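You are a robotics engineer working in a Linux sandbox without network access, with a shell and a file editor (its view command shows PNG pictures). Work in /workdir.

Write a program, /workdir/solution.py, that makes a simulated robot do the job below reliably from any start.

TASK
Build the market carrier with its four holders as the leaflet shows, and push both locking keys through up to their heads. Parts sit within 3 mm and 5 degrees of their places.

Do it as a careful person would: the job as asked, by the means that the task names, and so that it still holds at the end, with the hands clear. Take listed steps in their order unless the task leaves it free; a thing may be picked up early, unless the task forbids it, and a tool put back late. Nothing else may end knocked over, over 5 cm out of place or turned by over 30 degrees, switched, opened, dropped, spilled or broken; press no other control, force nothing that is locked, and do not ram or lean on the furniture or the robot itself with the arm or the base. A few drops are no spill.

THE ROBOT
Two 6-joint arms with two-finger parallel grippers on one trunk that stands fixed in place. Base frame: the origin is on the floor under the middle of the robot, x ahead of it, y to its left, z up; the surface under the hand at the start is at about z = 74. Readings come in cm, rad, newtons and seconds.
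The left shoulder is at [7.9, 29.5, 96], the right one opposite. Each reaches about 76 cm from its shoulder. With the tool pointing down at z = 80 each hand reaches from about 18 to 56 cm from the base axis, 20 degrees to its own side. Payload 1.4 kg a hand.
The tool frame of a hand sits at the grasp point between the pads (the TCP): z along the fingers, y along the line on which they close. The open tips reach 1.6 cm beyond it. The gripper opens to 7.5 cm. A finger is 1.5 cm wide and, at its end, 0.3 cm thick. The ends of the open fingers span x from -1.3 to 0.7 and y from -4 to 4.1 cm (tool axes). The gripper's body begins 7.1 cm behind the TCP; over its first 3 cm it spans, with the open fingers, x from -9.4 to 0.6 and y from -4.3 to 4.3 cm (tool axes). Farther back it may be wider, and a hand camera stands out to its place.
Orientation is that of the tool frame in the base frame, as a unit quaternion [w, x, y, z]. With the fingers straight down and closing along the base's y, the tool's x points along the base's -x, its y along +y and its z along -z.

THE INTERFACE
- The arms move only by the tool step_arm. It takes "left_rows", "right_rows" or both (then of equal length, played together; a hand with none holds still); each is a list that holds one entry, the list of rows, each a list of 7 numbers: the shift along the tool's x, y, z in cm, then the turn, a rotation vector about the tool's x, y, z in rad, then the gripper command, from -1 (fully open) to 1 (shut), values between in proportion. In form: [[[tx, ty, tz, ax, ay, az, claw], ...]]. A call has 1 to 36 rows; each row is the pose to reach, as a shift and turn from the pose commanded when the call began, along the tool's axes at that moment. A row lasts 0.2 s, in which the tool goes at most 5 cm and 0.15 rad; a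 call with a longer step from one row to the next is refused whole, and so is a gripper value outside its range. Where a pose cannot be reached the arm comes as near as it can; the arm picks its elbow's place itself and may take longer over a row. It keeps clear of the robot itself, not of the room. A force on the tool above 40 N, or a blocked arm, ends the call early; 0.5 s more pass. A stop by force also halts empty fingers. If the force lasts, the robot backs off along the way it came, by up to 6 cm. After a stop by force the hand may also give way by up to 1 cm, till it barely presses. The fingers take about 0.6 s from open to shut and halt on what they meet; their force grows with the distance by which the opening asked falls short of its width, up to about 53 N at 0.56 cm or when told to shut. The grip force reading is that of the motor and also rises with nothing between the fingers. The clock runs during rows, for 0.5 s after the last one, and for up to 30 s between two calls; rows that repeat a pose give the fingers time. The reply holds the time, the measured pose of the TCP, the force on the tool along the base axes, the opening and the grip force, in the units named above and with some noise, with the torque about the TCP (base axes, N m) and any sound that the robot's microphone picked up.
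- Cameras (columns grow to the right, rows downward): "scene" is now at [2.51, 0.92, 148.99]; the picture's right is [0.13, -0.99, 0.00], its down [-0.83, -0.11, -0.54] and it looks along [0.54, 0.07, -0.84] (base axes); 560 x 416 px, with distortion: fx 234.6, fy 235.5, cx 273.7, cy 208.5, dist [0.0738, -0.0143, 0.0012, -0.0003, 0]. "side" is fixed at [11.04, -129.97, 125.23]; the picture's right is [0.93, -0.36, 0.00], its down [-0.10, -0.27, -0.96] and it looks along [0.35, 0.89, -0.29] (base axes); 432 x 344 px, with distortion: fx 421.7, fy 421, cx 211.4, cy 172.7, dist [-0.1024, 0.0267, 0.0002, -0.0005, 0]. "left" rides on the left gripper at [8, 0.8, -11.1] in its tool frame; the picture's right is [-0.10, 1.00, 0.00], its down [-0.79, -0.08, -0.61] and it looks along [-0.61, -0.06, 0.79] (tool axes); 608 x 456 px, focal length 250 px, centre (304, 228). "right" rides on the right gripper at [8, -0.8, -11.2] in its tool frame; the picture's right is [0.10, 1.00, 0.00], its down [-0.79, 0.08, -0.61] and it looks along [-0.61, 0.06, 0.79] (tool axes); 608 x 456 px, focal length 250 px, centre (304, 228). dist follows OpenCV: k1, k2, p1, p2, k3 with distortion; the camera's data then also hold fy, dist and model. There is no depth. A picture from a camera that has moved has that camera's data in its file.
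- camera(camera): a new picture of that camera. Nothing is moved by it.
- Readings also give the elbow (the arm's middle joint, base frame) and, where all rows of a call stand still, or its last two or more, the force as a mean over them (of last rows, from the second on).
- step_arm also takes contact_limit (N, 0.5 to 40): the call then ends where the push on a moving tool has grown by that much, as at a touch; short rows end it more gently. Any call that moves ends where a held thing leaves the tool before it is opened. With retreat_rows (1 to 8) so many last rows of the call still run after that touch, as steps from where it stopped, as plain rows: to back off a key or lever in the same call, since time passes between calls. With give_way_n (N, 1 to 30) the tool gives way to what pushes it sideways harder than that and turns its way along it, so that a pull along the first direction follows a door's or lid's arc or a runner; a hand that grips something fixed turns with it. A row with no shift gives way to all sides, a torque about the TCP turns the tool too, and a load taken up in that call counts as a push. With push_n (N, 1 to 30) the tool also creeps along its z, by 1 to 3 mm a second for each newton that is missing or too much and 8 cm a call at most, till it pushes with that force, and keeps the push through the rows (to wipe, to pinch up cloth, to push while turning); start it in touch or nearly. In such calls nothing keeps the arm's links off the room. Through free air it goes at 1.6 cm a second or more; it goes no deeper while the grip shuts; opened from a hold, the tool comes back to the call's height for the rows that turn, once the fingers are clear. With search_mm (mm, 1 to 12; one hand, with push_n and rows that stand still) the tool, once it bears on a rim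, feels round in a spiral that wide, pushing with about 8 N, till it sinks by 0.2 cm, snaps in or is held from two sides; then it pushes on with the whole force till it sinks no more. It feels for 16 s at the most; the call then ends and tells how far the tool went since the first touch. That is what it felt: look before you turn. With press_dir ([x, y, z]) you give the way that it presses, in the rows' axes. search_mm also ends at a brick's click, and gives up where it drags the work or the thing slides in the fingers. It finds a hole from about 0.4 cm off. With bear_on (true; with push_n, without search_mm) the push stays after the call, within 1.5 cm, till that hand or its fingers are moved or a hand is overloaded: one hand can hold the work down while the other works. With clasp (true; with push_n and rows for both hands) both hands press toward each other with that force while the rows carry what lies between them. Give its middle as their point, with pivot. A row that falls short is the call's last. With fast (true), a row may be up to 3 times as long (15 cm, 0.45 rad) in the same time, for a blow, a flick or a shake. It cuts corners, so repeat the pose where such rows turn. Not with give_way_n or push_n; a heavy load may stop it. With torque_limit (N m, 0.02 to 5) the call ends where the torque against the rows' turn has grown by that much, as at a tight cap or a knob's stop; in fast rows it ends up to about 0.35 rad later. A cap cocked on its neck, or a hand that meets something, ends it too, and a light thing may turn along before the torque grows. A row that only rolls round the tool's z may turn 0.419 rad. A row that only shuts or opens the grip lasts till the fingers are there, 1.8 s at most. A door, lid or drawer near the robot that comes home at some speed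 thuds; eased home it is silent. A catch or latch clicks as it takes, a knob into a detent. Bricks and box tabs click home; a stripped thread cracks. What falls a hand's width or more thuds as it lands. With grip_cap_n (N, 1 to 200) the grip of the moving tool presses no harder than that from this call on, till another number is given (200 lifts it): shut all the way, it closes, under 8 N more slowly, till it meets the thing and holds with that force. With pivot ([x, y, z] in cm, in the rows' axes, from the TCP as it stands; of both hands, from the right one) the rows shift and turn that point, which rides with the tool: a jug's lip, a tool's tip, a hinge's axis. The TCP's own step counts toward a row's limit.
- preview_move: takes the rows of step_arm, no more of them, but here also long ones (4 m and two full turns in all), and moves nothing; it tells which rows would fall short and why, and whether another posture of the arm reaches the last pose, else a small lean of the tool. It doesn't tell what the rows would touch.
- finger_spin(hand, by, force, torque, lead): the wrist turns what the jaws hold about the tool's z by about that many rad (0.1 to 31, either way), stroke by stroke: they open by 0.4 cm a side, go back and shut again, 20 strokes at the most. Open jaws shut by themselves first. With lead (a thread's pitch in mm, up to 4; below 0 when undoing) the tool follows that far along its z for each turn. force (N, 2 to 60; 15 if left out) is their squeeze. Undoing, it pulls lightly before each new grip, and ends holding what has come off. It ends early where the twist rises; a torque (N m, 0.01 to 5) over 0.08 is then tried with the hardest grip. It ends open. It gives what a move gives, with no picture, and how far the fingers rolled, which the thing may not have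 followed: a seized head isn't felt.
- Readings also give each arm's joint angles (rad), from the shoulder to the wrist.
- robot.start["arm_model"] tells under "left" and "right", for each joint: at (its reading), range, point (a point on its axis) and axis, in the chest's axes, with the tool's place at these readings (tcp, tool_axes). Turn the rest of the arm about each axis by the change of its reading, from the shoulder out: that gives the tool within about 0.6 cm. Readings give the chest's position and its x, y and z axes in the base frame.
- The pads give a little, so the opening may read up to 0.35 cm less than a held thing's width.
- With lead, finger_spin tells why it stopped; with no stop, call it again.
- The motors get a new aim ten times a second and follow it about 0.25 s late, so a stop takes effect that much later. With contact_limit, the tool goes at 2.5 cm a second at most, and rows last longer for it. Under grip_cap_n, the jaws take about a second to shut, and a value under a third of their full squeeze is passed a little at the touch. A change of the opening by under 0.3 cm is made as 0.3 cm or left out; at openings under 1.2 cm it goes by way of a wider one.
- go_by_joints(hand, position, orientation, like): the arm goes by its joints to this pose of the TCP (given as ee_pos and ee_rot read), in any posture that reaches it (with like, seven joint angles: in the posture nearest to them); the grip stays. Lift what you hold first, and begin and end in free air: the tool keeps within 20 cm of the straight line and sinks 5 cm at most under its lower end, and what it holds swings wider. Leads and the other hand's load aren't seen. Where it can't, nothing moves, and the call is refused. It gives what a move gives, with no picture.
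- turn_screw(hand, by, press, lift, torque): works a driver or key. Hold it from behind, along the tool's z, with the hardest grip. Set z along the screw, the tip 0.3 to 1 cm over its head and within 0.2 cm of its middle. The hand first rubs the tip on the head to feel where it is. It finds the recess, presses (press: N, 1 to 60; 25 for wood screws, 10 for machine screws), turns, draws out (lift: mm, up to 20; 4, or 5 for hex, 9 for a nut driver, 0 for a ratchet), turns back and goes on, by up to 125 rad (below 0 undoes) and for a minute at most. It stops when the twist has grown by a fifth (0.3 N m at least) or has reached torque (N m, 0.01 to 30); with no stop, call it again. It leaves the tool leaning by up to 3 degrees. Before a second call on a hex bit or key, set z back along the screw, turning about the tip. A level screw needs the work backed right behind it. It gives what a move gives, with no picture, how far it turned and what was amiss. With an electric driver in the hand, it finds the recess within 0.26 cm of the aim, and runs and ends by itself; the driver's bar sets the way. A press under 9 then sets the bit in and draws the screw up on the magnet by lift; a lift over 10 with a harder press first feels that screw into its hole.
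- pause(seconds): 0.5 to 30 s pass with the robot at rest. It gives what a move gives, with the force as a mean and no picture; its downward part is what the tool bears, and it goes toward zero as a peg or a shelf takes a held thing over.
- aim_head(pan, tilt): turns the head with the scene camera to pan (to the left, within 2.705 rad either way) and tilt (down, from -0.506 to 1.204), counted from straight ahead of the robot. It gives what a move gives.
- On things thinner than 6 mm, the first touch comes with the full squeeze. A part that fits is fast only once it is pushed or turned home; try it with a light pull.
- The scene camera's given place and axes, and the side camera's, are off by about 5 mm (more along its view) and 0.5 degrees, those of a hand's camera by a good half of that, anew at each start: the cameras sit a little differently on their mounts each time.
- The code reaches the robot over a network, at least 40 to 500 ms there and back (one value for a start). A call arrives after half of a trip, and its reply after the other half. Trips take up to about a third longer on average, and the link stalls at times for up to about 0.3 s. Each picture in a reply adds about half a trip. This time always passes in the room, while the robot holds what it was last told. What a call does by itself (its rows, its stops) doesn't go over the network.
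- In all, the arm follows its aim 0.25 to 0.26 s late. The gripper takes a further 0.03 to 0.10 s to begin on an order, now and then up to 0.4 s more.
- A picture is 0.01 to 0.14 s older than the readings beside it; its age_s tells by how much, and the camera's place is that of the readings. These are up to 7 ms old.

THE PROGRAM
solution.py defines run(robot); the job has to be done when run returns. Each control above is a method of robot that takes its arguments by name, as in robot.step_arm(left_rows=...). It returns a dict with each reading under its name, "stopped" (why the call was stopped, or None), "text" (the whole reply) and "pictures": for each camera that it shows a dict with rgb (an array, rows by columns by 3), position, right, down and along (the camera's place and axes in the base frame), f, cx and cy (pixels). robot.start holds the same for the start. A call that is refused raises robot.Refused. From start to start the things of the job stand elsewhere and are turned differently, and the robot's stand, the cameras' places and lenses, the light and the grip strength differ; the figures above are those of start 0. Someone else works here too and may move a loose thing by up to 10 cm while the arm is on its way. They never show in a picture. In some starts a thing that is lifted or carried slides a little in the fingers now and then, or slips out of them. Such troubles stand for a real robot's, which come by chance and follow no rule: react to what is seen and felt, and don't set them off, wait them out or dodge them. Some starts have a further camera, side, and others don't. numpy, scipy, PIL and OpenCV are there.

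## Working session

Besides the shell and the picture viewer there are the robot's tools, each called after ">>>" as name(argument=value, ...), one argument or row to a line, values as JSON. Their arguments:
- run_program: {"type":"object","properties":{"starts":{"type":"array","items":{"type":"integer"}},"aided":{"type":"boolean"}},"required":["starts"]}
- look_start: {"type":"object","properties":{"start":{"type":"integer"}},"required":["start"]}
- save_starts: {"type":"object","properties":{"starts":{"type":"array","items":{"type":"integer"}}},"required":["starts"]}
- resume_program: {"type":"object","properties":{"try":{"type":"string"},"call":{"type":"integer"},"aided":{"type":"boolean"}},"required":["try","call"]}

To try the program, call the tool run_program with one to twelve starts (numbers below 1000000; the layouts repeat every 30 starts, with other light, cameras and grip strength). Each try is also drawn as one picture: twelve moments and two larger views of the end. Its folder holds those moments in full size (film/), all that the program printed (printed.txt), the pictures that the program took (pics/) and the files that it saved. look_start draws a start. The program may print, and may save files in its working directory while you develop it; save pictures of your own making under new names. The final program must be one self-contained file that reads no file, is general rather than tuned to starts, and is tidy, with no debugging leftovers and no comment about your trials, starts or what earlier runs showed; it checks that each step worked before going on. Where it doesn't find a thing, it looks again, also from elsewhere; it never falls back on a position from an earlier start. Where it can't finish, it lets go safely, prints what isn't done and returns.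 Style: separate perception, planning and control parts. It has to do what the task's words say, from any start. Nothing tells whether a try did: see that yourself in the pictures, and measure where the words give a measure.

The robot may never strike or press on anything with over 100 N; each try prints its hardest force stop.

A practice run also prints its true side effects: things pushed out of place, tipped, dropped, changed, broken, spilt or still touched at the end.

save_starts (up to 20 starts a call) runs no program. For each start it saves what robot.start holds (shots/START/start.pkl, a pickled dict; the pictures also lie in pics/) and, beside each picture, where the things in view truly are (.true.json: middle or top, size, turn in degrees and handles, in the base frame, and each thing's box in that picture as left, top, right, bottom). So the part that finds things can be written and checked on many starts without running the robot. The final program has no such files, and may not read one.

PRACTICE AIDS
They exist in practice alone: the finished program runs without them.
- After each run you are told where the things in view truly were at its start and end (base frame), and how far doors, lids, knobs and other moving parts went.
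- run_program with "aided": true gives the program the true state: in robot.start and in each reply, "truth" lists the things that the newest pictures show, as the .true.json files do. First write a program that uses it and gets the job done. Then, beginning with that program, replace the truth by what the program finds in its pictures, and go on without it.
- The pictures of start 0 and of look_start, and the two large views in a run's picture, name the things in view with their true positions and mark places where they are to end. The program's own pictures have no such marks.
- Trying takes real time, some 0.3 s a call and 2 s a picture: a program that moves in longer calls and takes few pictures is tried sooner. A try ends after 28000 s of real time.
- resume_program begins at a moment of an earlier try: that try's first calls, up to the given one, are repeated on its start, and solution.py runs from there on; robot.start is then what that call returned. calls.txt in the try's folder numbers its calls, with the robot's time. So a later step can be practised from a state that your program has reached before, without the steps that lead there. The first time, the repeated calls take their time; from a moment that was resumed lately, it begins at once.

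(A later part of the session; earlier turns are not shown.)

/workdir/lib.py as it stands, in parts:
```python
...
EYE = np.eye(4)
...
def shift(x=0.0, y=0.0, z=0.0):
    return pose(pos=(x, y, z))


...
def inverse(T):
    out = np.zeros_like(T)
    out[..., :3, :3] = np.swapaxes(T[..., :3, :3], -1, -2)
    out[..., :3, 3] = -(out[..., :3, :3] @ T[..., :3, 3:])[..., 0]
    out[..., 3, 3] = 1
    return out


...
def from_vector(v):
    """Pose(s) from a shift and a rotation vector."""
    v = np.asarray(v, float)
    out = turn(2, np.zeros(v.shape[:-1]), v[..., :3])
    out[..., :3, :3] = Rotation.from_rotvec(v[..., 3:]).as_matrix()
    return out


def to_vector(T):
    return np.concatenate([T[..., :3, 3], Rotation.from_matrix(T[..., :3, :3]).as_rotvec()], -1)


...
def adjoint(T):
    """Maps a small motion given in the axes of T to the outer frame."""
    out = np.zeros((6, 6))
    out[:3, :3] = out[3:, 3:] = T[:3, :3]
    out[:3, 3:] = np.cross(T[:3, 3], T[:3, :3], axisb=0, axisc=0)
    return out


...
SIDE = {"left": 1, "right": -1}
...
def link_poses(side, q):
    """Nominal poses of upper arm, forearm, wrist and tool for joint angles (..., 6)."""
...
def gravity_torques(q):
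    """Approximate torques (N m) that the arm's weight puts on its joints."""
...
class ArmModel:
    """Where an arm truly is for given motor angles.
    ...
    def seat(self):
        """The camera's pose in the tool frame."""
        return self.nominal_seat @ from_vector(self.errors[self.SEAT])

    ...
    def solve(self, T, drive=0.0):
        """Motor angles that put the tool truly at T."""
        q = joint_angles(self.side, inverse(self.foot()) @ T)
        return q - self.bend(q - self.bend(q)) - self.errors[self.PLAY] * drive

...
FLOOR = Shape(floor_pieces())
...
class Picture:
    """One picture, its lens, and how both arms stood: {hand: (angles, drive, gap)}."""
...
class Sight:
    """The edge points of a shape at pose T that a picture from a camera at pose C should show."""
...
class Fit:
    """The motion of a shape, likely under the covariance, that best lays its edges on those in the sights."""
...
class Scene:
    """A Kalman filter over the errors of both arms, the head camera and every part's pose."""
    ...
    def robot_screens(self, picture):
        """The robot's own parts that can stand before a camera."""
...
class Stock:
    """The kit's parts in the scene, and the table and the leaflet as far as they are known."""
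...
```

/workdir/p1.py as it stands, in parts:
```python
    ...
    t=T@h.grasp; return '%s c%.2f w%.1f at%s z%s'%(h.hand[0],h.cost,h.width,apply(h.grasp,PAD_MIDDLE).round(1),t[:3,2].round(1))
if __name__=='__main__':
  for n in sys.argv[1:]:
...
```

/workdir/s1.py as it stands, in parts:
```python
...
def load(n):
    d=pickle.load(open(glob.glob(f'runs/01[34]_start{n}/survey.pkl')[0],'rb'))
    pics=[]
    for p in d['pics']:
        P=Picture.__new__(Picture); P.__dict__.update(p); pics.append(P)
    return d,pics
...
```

>>> run_program(
  starts=[12,3,9],
  aided=true,
)

```text
start 12: the program ran to its end; ended at 269 s after 144 calls; force stops 0; side effects: none; picture: runs/021_start12/film.png
truly, at the start (base frame, cm): carrier floor middle [46.0, 5.8, 74.9], turned -90.0 degrees; long divider middle [43.4, -12.0, 77.4], turned 0.0 degrees; long divider middle [43.4, -16.2, 77.4], turned 0.0 degrees; long divider middle [43.4, -20.4, 77.4], turned 0.0 degrees; cross divider middle [43.5, -24.6, 77.0], turned 0.0 degrees; carrier upright middle [36.4, -37.9, 85.3], turned -81.0 degrees; locking key middle [27.1, 42.3, 74.9], turned 162.0 degrees; carrier upright middle [58.2, -38.4, 85.3], turned -146.0 degrees; locking key middle [23.0, -12.4, 74.9], turned -53.0 degrees; handle bar middle [30.6, 6.5, 74.8], turned -90.0 degrees; stall card middle [28.6, -18.4, 77.9], turned -90.0 degrees; seat block middle [31.2, 54.1, 75.6], turned 29.0 degrees; market holder middle [39.0, 40.9, 81.9], turned 6.0 degrees; seat block middle [23.9, 22.7, 75.6], turned -121.0 degrees; market holder middle [41.7, 29.1, 81.9], turned 0.0 degrees; seat block middle [49.1, 47.0, 75.6], turned 119.0 degrees
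truly, at the end (base frame, cm): carrier floor middle [46.0, 5.8, 74.9], turned -90.0 degrees; long divider middle [43.4, -12.0, 77.4], turned 0.0 degrees; long divider middle [43.4, -16.2, 77.4], turned 0.0 degrees; long divider middle [43.4, -20.4, 77.4], turned 0.0 degrees; cross divider middle [43.5, -24.6, 77.0], turned 0.0 degrees; carrier upright middle [36.4, -37.9, 85.3], turned -81.0 degrees; locking key middle [27.1, 42.3, 74.9], turned 162.0 degrees; carrier upright middle [58.2, -38.4, 85.3], turned -146.0 degrees; locking key middle [23.0, -12.4, 74.9], turned -53.0 degrees; handle bar middle [30.6, 6.5, 74.8], turned -90.0 degrees; stall card middle [28.6, -18.4, 77.9], turned -90.0 degrees; seat block middle [31.2, 54.1, 75.6], turned 29.0 degrees; market holder middle [39.0, 40.9, 81.9], turned 6.0 degrees; seat block middle [23.9, 22.7, 75.6], turned -121.0 degrees; market holder middle [41.7, 29.1, 81.9], turned 0.0 degrees; seat block middle [49.1, 47.0, 75.6], turned 119.0 degrees
35 {'left': array([ 1.48,  0.18, -0.3 ,  0.  , -0.01,  0.  , -0.01, -0.  , -0.  ,  0.08, -0.04,  0.01]), 'right': array([-0.25, -0.55, -0.19, -0.  , -0.02, -0.  , -0.01,  0.01,  0.  ,  0.02, -0.03,  0.05])}

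start 3: the program ran to its end; ended at 264 s after 142 calls; force stops 0; side effects: none; picture: runs/021_start3/film.png
truly, at the start (base frame, cm): carrier floor middle [52.5, 0.6, 74.9], turned -91.0 degrees; long divider middle [50.2, -19.9, 77.4], turned -1.0 degrees; long divider middle [50.2, -24.1, 77.4], turned -1.0 degrees; long divider middle [50.1, -28.3, 77.4], turned -1.0 degrees; cross divider middle [50.0, -32.5, 77.0], turned -1.0 degrees; carrier upright middle [46.6, -45.9, 85.3], turned 55.0 degrees; locking key middle [28.0, 17.2, 74.9], turned -160.0 degrees; carrier upright middle [44.8, -16.5, 85.3], turned 89.0 degrees; locking key middle [29.4, -19.0, 74.9], turned -40.0 degrees; handle bar middle [37.4, 2.6, 74.8], turned -88.0 degrees; stall card middle [35.3, -25.9, 77.9], turned -91.0 degrees; seat block middle [32.4, 36.4, 75.6], turned 168.0 degrees; market holder middle [45.8, 40.5, 81.9], turned -5.0 degrees; seat block middle [30.3, 44.7, 75.6], turned 114.0 degrees; market holder middle [47.5, 26.2, 81.9], turned -5.0 degrees; seat block middle [50.5, 51.3, 75.6], turned 154.0 degrees
truly, at the end (base frame, cm): carrier floor middle [52.5, 0.6, 74.9], turned -91.0 degrees; long divider middle [50.2, -19.9, 77.4], turned -1.0 degrees; long divider middle [50.2, -24.1, 77.4], turned -1.0 degrees; long divider middle [50.1, -28.3, 77.4], turned -1.0 degrees; cross divider middle [50.0, -32.5, 77.0], turned -1.0 degrees; carrier upright middle [46.6, -45.9, 85.3], turned 55.0 degrees; locking key middle [28.0, 17.2, 74.9], turned -160.0 degrees; carrier upright middle [44.8, -16.5, 85.3], turned 89.0 degrees; locking key middle [29.4, -19.0, 74.9], turned -40.0 degrees; handle bar middle [37.4, 2.6, 74.8],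 turned -88.0 degrees; stall card middle [35.3, -25.9, 77.9], turned -91.0 degrees; seat block middle [32.4, 36.4, 75.6], turned 168.0 degrees; market holder middle [45.8, 40.5, 81.9], turned -5.0 degrees; seat block middle [30.3, 44.7, 75.6], turned 114.0 degrees; market holder middle [47.5, 26.2, 81.9], turned -5.0 degrees; seat block middle [50.5, 51.3, 75.6], turned 154.0 degrees
34 {'left': array([-0.42,  0.35,  0.04, -0.  , -0.02, -0.  ,  0.  ,  0.01, -0.  ,  0.01,  0.01,  0.06]), 'right': array([ 1.02,  0.16, -0.11, -0.  , -0.01,  0.  ,  0.01,  0.01,  0.  ,  0.06,  0.02, -0.01])}

start 9: the program ran to its end; ended at 247 s after 134 calls; force stops 0; side effects: none; picture: runs/021_start9/film.png
truly, at the start (base frame, cm): carrier floor middle [51.9, 8.0, 74.9], turned -87.0 degrees; long divider middle [51.4, -13.5, 77.4], turned -4.0 degrees; long divider middle [51.0, -17.7, 77.4], turned -4.0 degrees; long divider middle [50.7, -21.9, 77.4], turned -4.0 degrees; cross divider middle [50.4, -26.1, 77.0], turned -4.0 degrees; carrier upright middle [31.4, -30.4, 85.3], turned -16.0 degrees; locking key middle [30.4, 11.8, 74.9], turned 51.0 degrees; carrier upright middle [42.2, -38.6, 85.3], turned -131.0 degrees; locking key middle [28.6, 3.0, 74.9], turned 170.0 degrees; handle bar middle [36.3, 6.4, 74.8], turned -92.0 degrees; stall card middle [36.1, -18.7, 77.9], turned -94.0 degrees; seat block middle [38.0, 30.5, 75.6], turned 9.0 degrees; market holder middle [46.3, 41.2, 81.9], turned 1.0 degrees; seat block middle [33.7, 44.6, 75.6], turned -8.0 degrees; market holder middle [47.1, 29.2, 81.9], turned 1.0 degrees; seat block middle [42.9, 52.9, 75.6], turned -136.0 degrees
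truly, at the end (base frame, cm): carrier floor middle [51.9, 8.0, 74.9], turned -87.0 degrees; long divider middle [51.4, -13.5, 77.4], turned -4.0 degrees; long divider middle [51.0, -17.7, 77.4], turned -4.0 degrees; long divider middle [50.7, -21.9, 77.4], turned -4.0 degrees; cross divider middle [50.4, -26.1, 77.0], turned -4.0 degrees; carrier upright middle [31.4, -30.4, 85.3], turned -16.0 degrees; locking key middle [30.4, 11.8, 74.9], turned 51.0 degrees; carrier upright middle [42.2, -38.6, 85.3], turned -131.0 degrees; locking key middle [28.6, 3.0, 74.9], turned 170.0 degrees; handle bar middle [36.3, 6.4, 74.8], turned -92.0 degrees; stall card middle [36.1, -18.7, 77.9], turned -94.0 degrees; seat block middle [38.0, 30.5, 75.6], turned 9.0 degrees; market holder middle [46.3, 41.2, 81.9], turned 1.0 degrees; seat block middle [33.7, 44.6, 75.6], turned -8.0 degrees; market holder middle [47.1, 29.2, 81.9], turned 1.0 degrees; seat block middle [42.9, 52.9, 75.6], turned -136.0 degrees
32 {'left': array([ 0.62,  0.02,  0.07,  0.  , -0.02, -0.  ,  0.01,  0.02,  0.01,  0.03,  0.02,  0.  ]), 'right': array([-1.04, -0.11,  0.2 ,  0.01, -0.01,  0.  ,  0.01,  0.01, -0.  , -0.04,  0.02,  0.03])}
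```

```bash
cd /workdir && cat > b3.py <<'EOF'
from lib import *
import pickle
np.set_printoptions(suppress=True,linewidth=200,precision=2)
rng=np.random.default_rng(0); res={}
for n in (12,3,9):
    d=pickle.load(open(f'runs/021_start{n}/stretch.pkl','rb')); F=d['poses'][0]
    sc=Scene({r['hand']:r['seat'] for r in d['out']},d['out'][0]['post'])
    for h in SIDE: sc.arms[h].errors=d['errors'][h]
    shapes=[t.shape for t in Stock(Scene({h:EYE for h in SIDE},{})).scene.things]
    for r in d['out']:
        p=Picture(r['hand'],dict(d['lens'][r['hand']],rgb=r['rgb']),r['post']); C=r['C']
        scr=sc.robot_screens(p)+[(s,T,0) for s,T in zip(shapes[1:],d['poses'][1:]) if T is not None]
        k=Sight(p,C,FLOOR,F,scr)
        for s in (.5,.25,.1):
            si=Sight(p,C,FLOOR,F,[]); si.points,si.directions=k.points,k.directions
            A=adjoint(inverse(F)@C)*np.array([1,1,1,.015,.015,.015])*s
            fit=Fit([si],A@A.T,rng); C=F@inverse(from_vector(fit.motion))@inverse(F)@C
        if fit.share>.6: res.setdefault((n,r['hand']),[]).append((r['q'],r['drive'],C,fit.information,r['seat'],F,d['errors'][r['hand']]))
        if n==12 or r['q'][2]<1.0 or abs(r['q'][4]-1.57)>.8: print(n,r['hand'][0],r['q'],'%.2f'%fit.share,(C[:3,3]-r['C'][:3,3]).round(2),np.degrees(to_vector(C@inverse(r['C']))[3:]).round(1),np.abs(np.delete(r['joints'],2)-r['q']).max().round(3))
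pickle.dump(res,open('v/b3.pkl','wb'))
EOF
python3 b3.py
```

```text
12 l [0.51 0.11 2.31 0.09 1.69 0.8 ] 0.93 [-0.04  0.01 -0.13] [ 0.  -0.1 -0.1] 0.003
12 l [0.41 0.36 1.9  0.51 1.48 1.8 ] 0.92 [0.05 0.08 0.06] [-0.2  0.  -0.1] 0.002
12 l [0.37 0.48 1.6  1.01 1.46 1.87] 0.93 [0.1  0.05 0.08] [-0.2  0.  -0.1] 0.001
12 l [0.45 0.58 1.41 0.93 1.62 1.75] 0.91 [0.04 0.09 0.11] [-0.2  0.2 -0.1] 0.002
12 l [0.45 0.67 1.25 0.96 1.51 1.04] 0.92 [0.03 0.09 0.12] [-0.2  0.  -0.1] 0.003
12 l [0.38 0.84 1.1  1.21 1.47 0.89] 0.92 [0.03 0.07 0.04] [-0.3 -0.3 -0. ] 0.005
12 l [0.34 0.9  0.99 1.11 1.4  0.45] 0.93 [-0.37 -0.19  0.13] [ 0.   0.1 -0.3] 0.002
12 l [0.36 0.92 0.9  1.25 1.29 0.44] 0.93 [-0.57 -0.31  0.11] [ 0.1 -0.1 -0.6] 0.002
12 l [0.51 0.93 0.81 1.22 1.5  0.91] 0.94 [-0.69 -0.2   0.15] [ 0.   0.2 -0.6] 0.003
12 l [0.48 1.09 0.7  1.21 1.63 0.32] 0.92 [-1.16 -0.6   0.2 ] [-0.1  0.3 -0.9] 0.002
12 l [0.58 1.06 0.59 1.34 1.65 0.11] 0.93 [-1.28 -0.62  0.05] [-0.   0.2 -1. ] 0.004
12 l [0.66 1.07 0.51 1.43 1.82 0.19] 0.93 [-1.42 -0.59  0.03] [-0.   0.3 -1.1] 0.008
12 l [ 0.65  0.94  0.96  1.1   1.6  -0.05] 0.93 [-0.06  0.04  0.03] [-0.  0. -0.] 0.001
12 l [0.54 0.61 1.5  0.62 1.5  0.16] 0.93 [-0.02  0.   -0.01] [ 0.  -0.  -0.1] 0.003
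12 l [0.17 0.67 1.59 0.57 0.78 0.55] 0.93 [0.02 0.04 0.11] [ 0.2 -0.  -0.1] 0.002
12 l [0.9  0.62 1.52 0.68 2.4  1.68] 0.92 [-0.09  0.    0.04] [-0.4  0.1 -0.3] 0.002
12 l [ 1.13  0.82  1.58  0.51  2.74 -0.45] 0.90 [ 0.03 -0.05 -0.09] [-0.1 -0.3 -0.3] 0.003
12 r [ 0.77  0.39  2.29 -0.57  1.58 -1.04] 0.94 [-0.08  0.01 -0.02] [ 0.  -0.2 -0. ] 0.002
12 r [ 0.86  0.51  1.9   0.03  1.61 -0.86] 0.90 [-0.05  0.03 -0.02] [ 0.1 -0.3 -0. ] 0.001
12 r [ 0.79  0.6   1.6   0.37  1.59 -1.05] 0.91 [-0.13  0.11  0.03] [ 0.1 -0.2  0. ] 0.002
12 r [ 0.86  0.71  1.39  0.82  1.6  -1.58] 0.88 [ 0.01 -0.02  0.04] [ 0.2 -0.2  0.1] 0.003
12 r [ 0.78  0.72  1.24  0.76  1.47 -1.83] 0.88 [-0.34  0.11  0.16] [-0.1 -0.6  0.1] 0.005
12 r [ 0.8   0.78  1.09  1.21  1.49 -1.49] 0.89 [0.   0.02 0.03] [ 0.2 -0.2  0. ] 0.001
12 r [ 0.83  0.89  1.    1.22  1.5  -1.48] 0.88 [-0.14  0.01  0.03] [ 0.3 -0.5  0. ] 0.002
12 r [ 0.81  0.86  0.89  1.11  1.53 -1.31] 0.89 [-0.27  0.23 -0.01] [ 0.1 -0.3  0.2] 0.003
12 r [ 0.78  0.95  0.79  1.23  1.5  -0.94] 0.90 [-0.15  0.2   0.07] [ 0.1 -0.6  0.3] 0.004
12 r [ 0.89  1.03  0.71  1.32  1.66 -1.11] 0.91 [0.07 0.03 0.05] [ 0.3 -0.1 -0.1] 0.002
12 r [ 0.83  1.06  0.57  1.15  1.59 -1.3 ] 0.90 [-0.26  0.16  0.08] [ 0.1 -0.5  0. ] 0.001
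12 r [ 0.79  1.12  0.49  1.21  1.62 -0.9 ] 0.88 [-0.11  0.21  0.13] [ 0.1 -0.3  0.2] 0.013
12 r [ 0.82  0.93  0.94  0.99  1.51 -1.89] 0.91 [-0.22 -0.09  0.05] [ 0.1 -0.6 -0.2] 0.005
12 r [ 0.82  0.59  1.5   0.6   1.58 -1.48] 0.88 [-0.11 -0.01 -0.05] [-0.1 -0.2  0.1] 0.001
12 r [0.22 0.96 1.41 0.27 0.42 0.66] 0.86 [-0.13  0.16  0.18] [ 0.2 -0.5  0.2] 0.001
12 r [0.35 0.67 1.64 0.22 0.72 0.57] 0.91 [-0.11  0.06  0.07] [ 0.1 -0.1 -0.1] 0.003
12 r [ 1.19  0.84  1.62  0.22  2.39 -1.38] 0.91 [-0.01 -0.08  0.12] [ 0.1 -0.4 -0.2] 0.002
12 r [ 1.2   0.75  1.73 -0.03  2.64 -0.68] 0.85 [ 0.01 -0.03  0.  ] [-0.2 -0.4 -0.1] 0.002
3 l [0.43 0.96 0.89 1.   1.51 1.34] 0.93 [ 0.16  0.01 -0.11] [-0.   0.1 -0. ] 0.001
3 l [0.45 1.04 0.8  1.01 1.62 1.5 ] 0.91 [ 0.06 -0.03 -0.13] [-0.   0.1 -0.1] 0.002
3 l [0.4  1.05 0.7  1.13 1.49 1.72] 0.90 [ 0.17 -0.02 -0.15] [-0.   0.1 -0. ] 0.002
3 l [0.53 1.11 0.61 1.4  1.73 2.02] 0.91 [ 0.11  0.   -0.1 ] [-0.2 -0.   0. ] 0.002
3 l [0.38 1.21 0.49 1.48 1.42 1.42] 0.92 [ 0.22  0.01 -0.16] [-0.1  0.1  0.1] 0.008
3 l [0.45 0.92 0.96 1.09 1.62 1.69] 0.90 [ 0.11 -0.03 -0.24] [-0.1  0.3 -0.1] 0.003
3 l [ 0.91  0.67  1.67  0.2   2.4  -0.45] 0.90 [-0.08 -0.14 -0.27] [ 0.2 -0.   0.1] 0.001
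3 l [ 1.03  0.92  1.73 -0.33  2.55 -1.48] 0.87 [-0.04 -0.02 -0.19] [0.1 0.  0. ] 0.001
3 r [ 0.69  0.96  0.9   0.98  1.58 -1.11] 0.90 [-0.02  0.09 -0.07] [-0.1  0.1  0. ] 0.002
3 r [ 0.64  0.93  0.8   1.01  1.59 -0.88] 0.89 [-0.12  0.14 -0.24] [-0.2  0.2  0. ] 0.002
3 r [ 0.79  1.06  0.69  1.27  1.64 -0.97] 0.90 [-0.12 -0.2  -0.08] [-0.3  0.2 -0.3] 0.002
3 r [ 0.73  1.07  0.61  1.39  1.6  -0.89] 0.90 [-0.35 -0.27 -0.13] [-0.1  0.2 -0.5] 0.005
3 r [ 0.71  1.16  0.47  1.26  1.58 -0.67] 0.87 [-0.66 -0.56 -0.08] [-0.2  0.5 -0.7] 0.005
3 r [0.45 0.96 0.96 0.99 1.54 0.98] 0.91 [ 0.05 -0.09 -0.13] [-0.1  0.1  0. ] 0.004
3 r [0.18 1.04 1.01 0.77 0.76 1.32] 0.90 [ 0.13 -0.06  0.02] [-0.   0.2  0.1] 0.006
3 r [ 1.06  0.82  1.67  0.6   2.39 -1.65] 0.91 [ 0.1  -0.02 -0.2 ] [-0.2  0.1 -0. ] 0.003
3 r [ 1.14  0.97  1.53  0.67  2.69 -1.97] 0.88 [ 0.17 -0.02 -0.04] [-0.2 -0.1 -0.2] 0.003
9 l [0.41 0.87 0.98 1.21 1.67 1.64] 0.92 [0.12 0.05 0.07] [-0.3 -0.  -0.1] 0.001
9 l [0.27 0.92 0.89 1.09 1.47 1.63] 0.91 [ 0.23  0.06 -0.02] [0.1 0.3 0.2] 0.005
9 l [0.34 1.03 0.8  1.28 1.66 1.24] 0.92 [ 0.19 -0.03  0.02] [-0.3 -0.2  0.2] 0.004
9 l [0.46 1.01 0.69 1.19 1.68 0.93] 0.92 [ 0.02 -0.06 -0.12] [-0.1  0.4  0. ] 0.001
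9 l [0.45 1.09 0.61 1.26 1.5  0.37] 0.93 [ 0.04 -0.03 -0.06] [0.1 0.  0.1] 0.001
9 l [0.4  1.13 0.47 1.32 1.42 0.58] 0.90 [-0.32 -0.04 -0.26] [0.2 0.4 0.1] 0.009
9 l [0.43 0.87 0.94 1.38 1.67 1.66] 0.92 [ 0.1   0.03 -0.13] [-0.1  0.  -0.1] 0.002
9 l [0.9  0.73 1.44 0.62 2.39 0.12] 0.92 [ 0.06 -0.02 -0.15] [-0. -0. -0.] 0.004
9 l [ 1.01  0.97  1.41  0.58  2.63 -0.58] 0.90 [ 0.08 -0.01 -0.19] [-0.1 -0.1  0.1] 0.002
9 r [0.59 0.94 0.91 1.06 1.55 1.25] 0.81 [ 0.05 -0.03  0.13] [0.1 0.  0.1] 0.002
9 r [0.64 0.98 0.8  1.13 1.69 1.4 ] 0.81 [ 0.11 -0.01  0.17] [-0.   0.1  0. ] 0.001
9 r [0.57 1.12 0.68 0.96 1.48 1.42] 0.82 [-0.06 -0.08  0.12] [ 0.  -0.4  0.2] 0.001
9 r [0.64 1.07 0.6  1.15 1.63 1.3 ] 0.83 [0.04 0.05 0.07] [-0.  -0.  -0.1] 0.004
9 r [0.7  1.11 0.47 1.28 1.78 0.82] 0.79 [0.11 0.05 0.08] [ 0.1 -0.2 -0.2] 0.012
9 r [0.52 0.97 0.96 0.95 1.47 1.05] 0.82 [ 0.04 -0.04  0.08] [-0.1 -0.1  0.1] 0.003
9 r [0.24 0.93 1.33 0.3  0.71 0.71] 0.77 [-0.08 -0.01  0.18] [-0.  -0.2  0.1] 0.003
9 r [ 1.15  0.97  1.42  0.16  2.38 -1.7 ] 0.79 [-0.01 -0.21  0.09] [ 0.3 -0.2 -0.1] 0.003
```

```bash
cd /workdir && cat > b4.py <<'EOF'
from lib import *
import pickle,sys
from scipy.optimize import least_squares
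np.set_printoptions(suppress=True,linewidth=200,precision=2)
R=pickle.load(open('v/b3.pkl','rb'))
def jac(side,q):
    T=link_poses(side,q[:,None]+1e-5*np.eye(7,6))[3]; return np.swapaxes(to_vector((T[:,:6]@inverse(T[:,6:])).reshape(-1,4,4)).reshape(-1,6,6),1,2)*1e5
def run(key,mode,limit,show=False):
    D=R[key]; side=SIDE[key[1]]; q0=np.array([r[0] for r in D]); dr=np.array([r[1] for r in D]); C=np.array([r[2] for r in D]); seat=D[0][4]; F=D[0][5]
    W=np.array([np.linalg.cholesky(np.linalg.inv(np.linalg.inv(r[3])+np.diag([.05,.05,.05,.002,.002,.002])**2)).T for r in D])
    b=shift(6,30*side,90); g=gravity_torques(q0)
    def fk(x):
        bend=x[6:12]+x[12:18]*g+x[18:24]*dr; q=q0+bend; s=np.ones(len(q))
        if mode=='none': T=b@from_vector(x[:6])@inverse(b)@link_poses(side,q)[3]
        else:
            c=adjoint(b)@x[:6]; at=q0 if 'r' in mode else q
            d=np.linalg.solve(jac(side,at),np.tile(c,(len(q),1))[...,None])[...,0]
            size=np.abs(d).max(1) if 'i' in mode else np.linalg.norm(d,axis=1); s=np.minimum(1,limit/(size+1e-9))
            if 'l' in mode: T=link_poses(side,q+s[:,None]*d)[3]
            else: T=b@from_vector(s[:,None]*x[:6])@inverse(b)@link_poses(side,q)[3]
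        return T@seat@from_vector(x[24:30]),s
    sp=ArmModel.SPREAD[:30].copy(); sp[5]=.02; sp[6]=.025; sp[:3]=1
    def err(x): return to_vector(inverse(F)@fk(x)[0]@inverse(C)@F)
    r=least_squares(lambda u:np.r_[np.einsum('nij,nj->ni',W,err(u*sp)).ravel(),u],D[0][6][:30]/sp,loss='soft_l1',f_scale=2,max_nfev=25); x=r.x*sp
    if show:
        print(key,x[:3],x[3:12]*100); T,s=fk(x)
        for q,t,c,k in zip(q0,T,C,s):
            if q[2]<1.05: print('  ',q,'%.2f'%k,c[:3,3]-t[:3,3],np.degrees(to_vector(c@inverse(t))[3:]).round(1))
    return r.cost
if __name__=='__main__':
  print('none',np.array([run(k,'none',0) for k in R]).round())
  for mode in ('i','ir','il','irl','2','2r'):
    for limit in ((.08,.1,.12,.15) if 'i' in mode else (.12,.15,.2)):
        c=np.array([run(k,mode,limit) for k in R]); print(mode,limit,c.round(),c.sum().round(),flush=True)
EOF
timeout 560 python3 b4.py
```

```text
none [323.  27.  15.  93.  48.  20.]
i 0.08 [60. 41. 19. 42. 22. 43.] 226.0
i 0.1 [51. 36. 17. 36. 23. 37.] 200.0
i 0.12 [58. 33. 15. 40. 28. 32.] 206.0
i 0.15 [87. 30. 14. 58. 35. 27.] 250.0
ir 0.08 [70. 41. 19. 41. 22. 45.] 238.0
ir 0.1 [55. 37. 17. 36. 23. 39.] 207.0
ir 0.12 [55. 33. 16. 41. 27. 34.] 205.0
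ir 0.15 [76. 30. 14. 57. 34. 28.] 239.0
il 0.08 [56. 39. 18. 43. 21. 39.] 217.0
il 0.1 [45. 34. 16. 35. 21. 32.] 183.0
il 0.12 [47. 31. 15. 34. 24. 26.] 177.0
il 0.15 [65. 31. 16. 42. 28. 22.] 203.0
irl 0.08 [58. 38. 18. 43. 22. 39.] 217.0
irl 0.1 [43. 34. 16. 34. 21. 31.] 180.0
irl 0.12 [43. 31. 15. 33. 24. 26.] 172.0
irl 0.15 [62. 30. 15. 40. 28. 22.] 197.0
2 0.12 [68. 37. 17. 36. 23. 38.] 219.0
2 0.15 [64. 33. 15. 42. 29. 32.] 215.0
2 0.2 [102.  29.  14.  75.  48.  26.] 295.0
2r 0.12 [75. 38. 17. 36. 23. 40.] 229.0
2r 0.15 [64. 33. 16. 42. 29. 34.] 218.0
2r 0.2 [88. 29. 14. 78. 48. 27.] 284.0
```

```bash
cd /workdir && python3 - <<'EOF'
import b4
from b4 import *
for k in R: run(k,'irl',.11,True)
EOF
```

```text
(12, 'left') [ 1.69  0.13 -0.63] [-0.05 -1.82  3.54  2.52 -0.57 -0.3   8.43 -4.22  0.81]
   [0.34 0.9  0.99 1.11 1.4  0.45] 0.85 [-0.02  0.03 -0.  ] [-0.  -0.   0.1]
   [0.36 0.92 0.9  1.25 1.29 0.44] 0.77 [-0.05  0.   -0.01] [ 0.1 -0.2 -0.1]
   [0.51 0.93 0.81 1.22 1.5  0.91] 0.78 [-0.07  0.07  0.01] [-0.   0.  -0.1]
   [0.48 1.09 0.7  1.21 1.63 0.32] 0.56 [-0.13 -0.    0.05] [-0.1 -0.1 -0. ]
   [0.58 1.06 0.59 1.34 1.65 0.11] 0.51 [-0.13  0.01 -0.04] [-0.1 -0.2  0. ]
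   [0.66 1.07 0.51 1.43 1.82 0.19] 0.45 [-0.09  0.07 -0.1 ] [ 0.  -0.1  0.1]
   [ 0.65  0.94  0.96  1.1   1.6  -0.05] 1.00 [-0.04 -0.01 -0.04] [-0.   0.1  0. ]
(12, 'right') [-0.23 -0.36 -0.3 ] [-0.9  -1.36  0.3  -1.24 -0.65  0.59  1.17 -2.85  5.09]
   [ 0.83  0.89  1.    1.22  1.5  -1.48] 1.00 [-0.1  -0.04 -0.04] [ 0.1 -0.2 -0. ]
   [ 0.81  0.86  0.89  1.11  1.53 -1.31] 1.00 [-0.12  0.06 -0.02] [-0.  -0.1 -0. ]
   [ 0.78  0.95  0.79  1.23  1.5  -0.94] 1.00 [-0.04  0.   -0.01] [-0.1 -0.2  0. ]
   [ 0.89  1.03  0.71  1.32  1.66 -1.11] 1.00 [ 0.12  0.   -0.03] [0.1 0.3 0. ]
   [ 0.83  1.06  0.57  1.15  1.59 -1.3 ] 0.91 [-0.14  0.01 -0.02] [-0.  -0.2 -0. ]
   [ 0.79  1.12  0.49  1.21  1.62 -0.9 ] 0.69 [-0.11 -0.03  0.09] [-0.  -0.3  0.1]
   [ 0.82  0.93  0.94  0.99  1.51 -1.89] 1.00 [-0.17 -0.06  0.01] [ 0.1 -0.3 -0.1]
(3, 'left') [-0.31  0.26 -0.21] [ 0.26 -1.03 -0.69 -0.52 -0.66  0.07  0.66  0.99  6.4 ]
   [0.48 0.93 1.   0.9  1.67 1.02] 1.00 [-0.03  0.01 -0.02] [-0.  -0.1 -0.1]
   [0.43 0.96 0.89 1.   1.51 1.34] 1.00 [0.03 0.04 0.01] [-0.  0. -0.]
   [0.45 1.04 0.8  1.01 1.62 1.5 ] 1.00 [-0.02  0.02  0.01] [-0. -0.  0.]
   [0.4  1.05 0.7  1.13 1.49 1.72] 1.00 [ 0.05 -0.02 -0.01] [ 0.   0.1 -0. ]
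   [0.53 1.11 0.61 1.4  1.73 2.02] 1.00 [0.01 0.04 0.  ] [-0.1 -0.1  0. ]
   [0.38 1.21 0.49 1.48 1.42 1.42] 0.75 [-0.06  0.02  0.01] [-0.  -0.1  0. ]
   [0.45 0.92 0.96 1.09 1.62 1.69] 1.00 [0.02 0.03 0.  ] [ 0.   0.1 -0. ]
(3, 'right') [ 1.19  0.18 -0.32] [-0.47 -1.52  1.79 -0.82  0.87 -0.69  6.17  2.27 -0.97]
   [ 0.77  0.86  1.    0.96  1.56 -1.87] 1.00 [-0.05 -0.03  0.03] [-0.  -0.1  0. ]
   [ 0.69  0.96  0.9   0.98  1.58 -1.11] 1.00 [ 0.04  0.02 -0.02] [-0. -0. -0.]
   [ 0.64  0.93  0.8   1.01  1.59 -0.88] 0.95 [-0.02  0.11 -0.06] [-0.  -0.1  0.1]
   [ 0.79  1.06  0.69  1.27  1.64 -0.97] 0.80 [-0.03  0.05  0.  ] [-0.1 -0.   0. ]
   [ 0.73  1.07  0.61  1.39  1.6  -0.89] 0.65 [-0.07 -0.   -0.06] [ 0.  -0.1 -0.1]
   [ 0.71  1.16  0.47  1.26  1.58 -0.67] 0.39 [-0.18 -0.03  0.01] [-0.  -0.1 -0.1]
   [0.45 0.96 0.96 0.99 1.54 0.98] 1.00 [-0.03 -0.11 -0.05] [ 0.2 -0.1  0. ]
   [0.18 1.04 1.01 0.77 0.76 1.32] 0.99 [ 0.01 -0.03  0.08] [-0.  -0.1  0.1]
(9, 'left') [ 0.95  0.01 -0.43] [ 0.25 -2.56  0.21  0.89  0.26  0.38  3.97  2.06  0.25]
   [0.41 0.87 0.98 1.21 1.67 1.64] 1.00 [-0.02  0.07  0.04] [-0.1  0.  -0. ]
   [0.27 0.92 0.89 1.09 1.47 1.63] 1.00 [ 0.06 -0.   -0.01] [ 0.   0.2 -0. ]
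   [0.34 1.03 0.8  1.28 1.66 1.24] 1.00 [-0.02  0.05  0.01] [-0.2 -0.1  0.1]
   [0.46 1.01 0.69 1.19 1.68 0.93] 1.00 [-0.04 -0.02 -0.  ] [-0.1 -0.  -0. ]
   [0.45 1.09 0.61 1.26 1.5  0.37] 0.92 [-0.03 -0.01 -0.  ] [ 0. -0. -0.]
   [0.4  1.13 0.47 1.32 1.42 0.58] 0.57 [-0.13 -0.04 -0.04] [ 0.1 -0.2  0.1]
   [0.43 0.87 0.94 1.38 1.67 1.66] 1.00 [-0.04  0.04 -0.04] [-0.1 -0.1 -0. ]
(9, 'right') [-0.67  0.02 -0.2 ] [-0.04 -0.78 -0.46  1.4  -2.24  1.9  -4.07  2.19  3.5 ]
   [0.59 0.93 1.01 0.69 1.42 1.19] 1.00 [ 0.03  0.06 -0.01] [-0.2  0.1 -0. ]
   [0.59 0.94 0.91 1.06 1.55 1.25] 1.00 [ 0.02 -0.03 -0.01] [0.1 0.  0. ]
   [0.64 0.98 0.8  1.13 1.69 1.4 ] 1.00 [ 0.07 -0.03  0.04] [ 0.1  0.1 -0. ]
   [0.57 1.12 0.68 0.96 1.48 1.42] 1.00 [-0.12 -0.09 -0.05] [ 0.1 -0.2  0.1]
   [0.64 1.07 0.6  1.15 1.63 1.3 ] 0.86 [-0.1  -0.02 -0.08] [-0.  -0.1  0. ]
   [0.7  1.11 0.47 1.28 1.78 0.82] 0.61 [-0.17 -0.06 -0.04] [ 0.1 -0.2 -0.1]
   [0.52 0.97 0.96 0.95 1.47 1.05] 1.00 [-0.   -0.05 -0.06] [0.1 0.  0.1]
```

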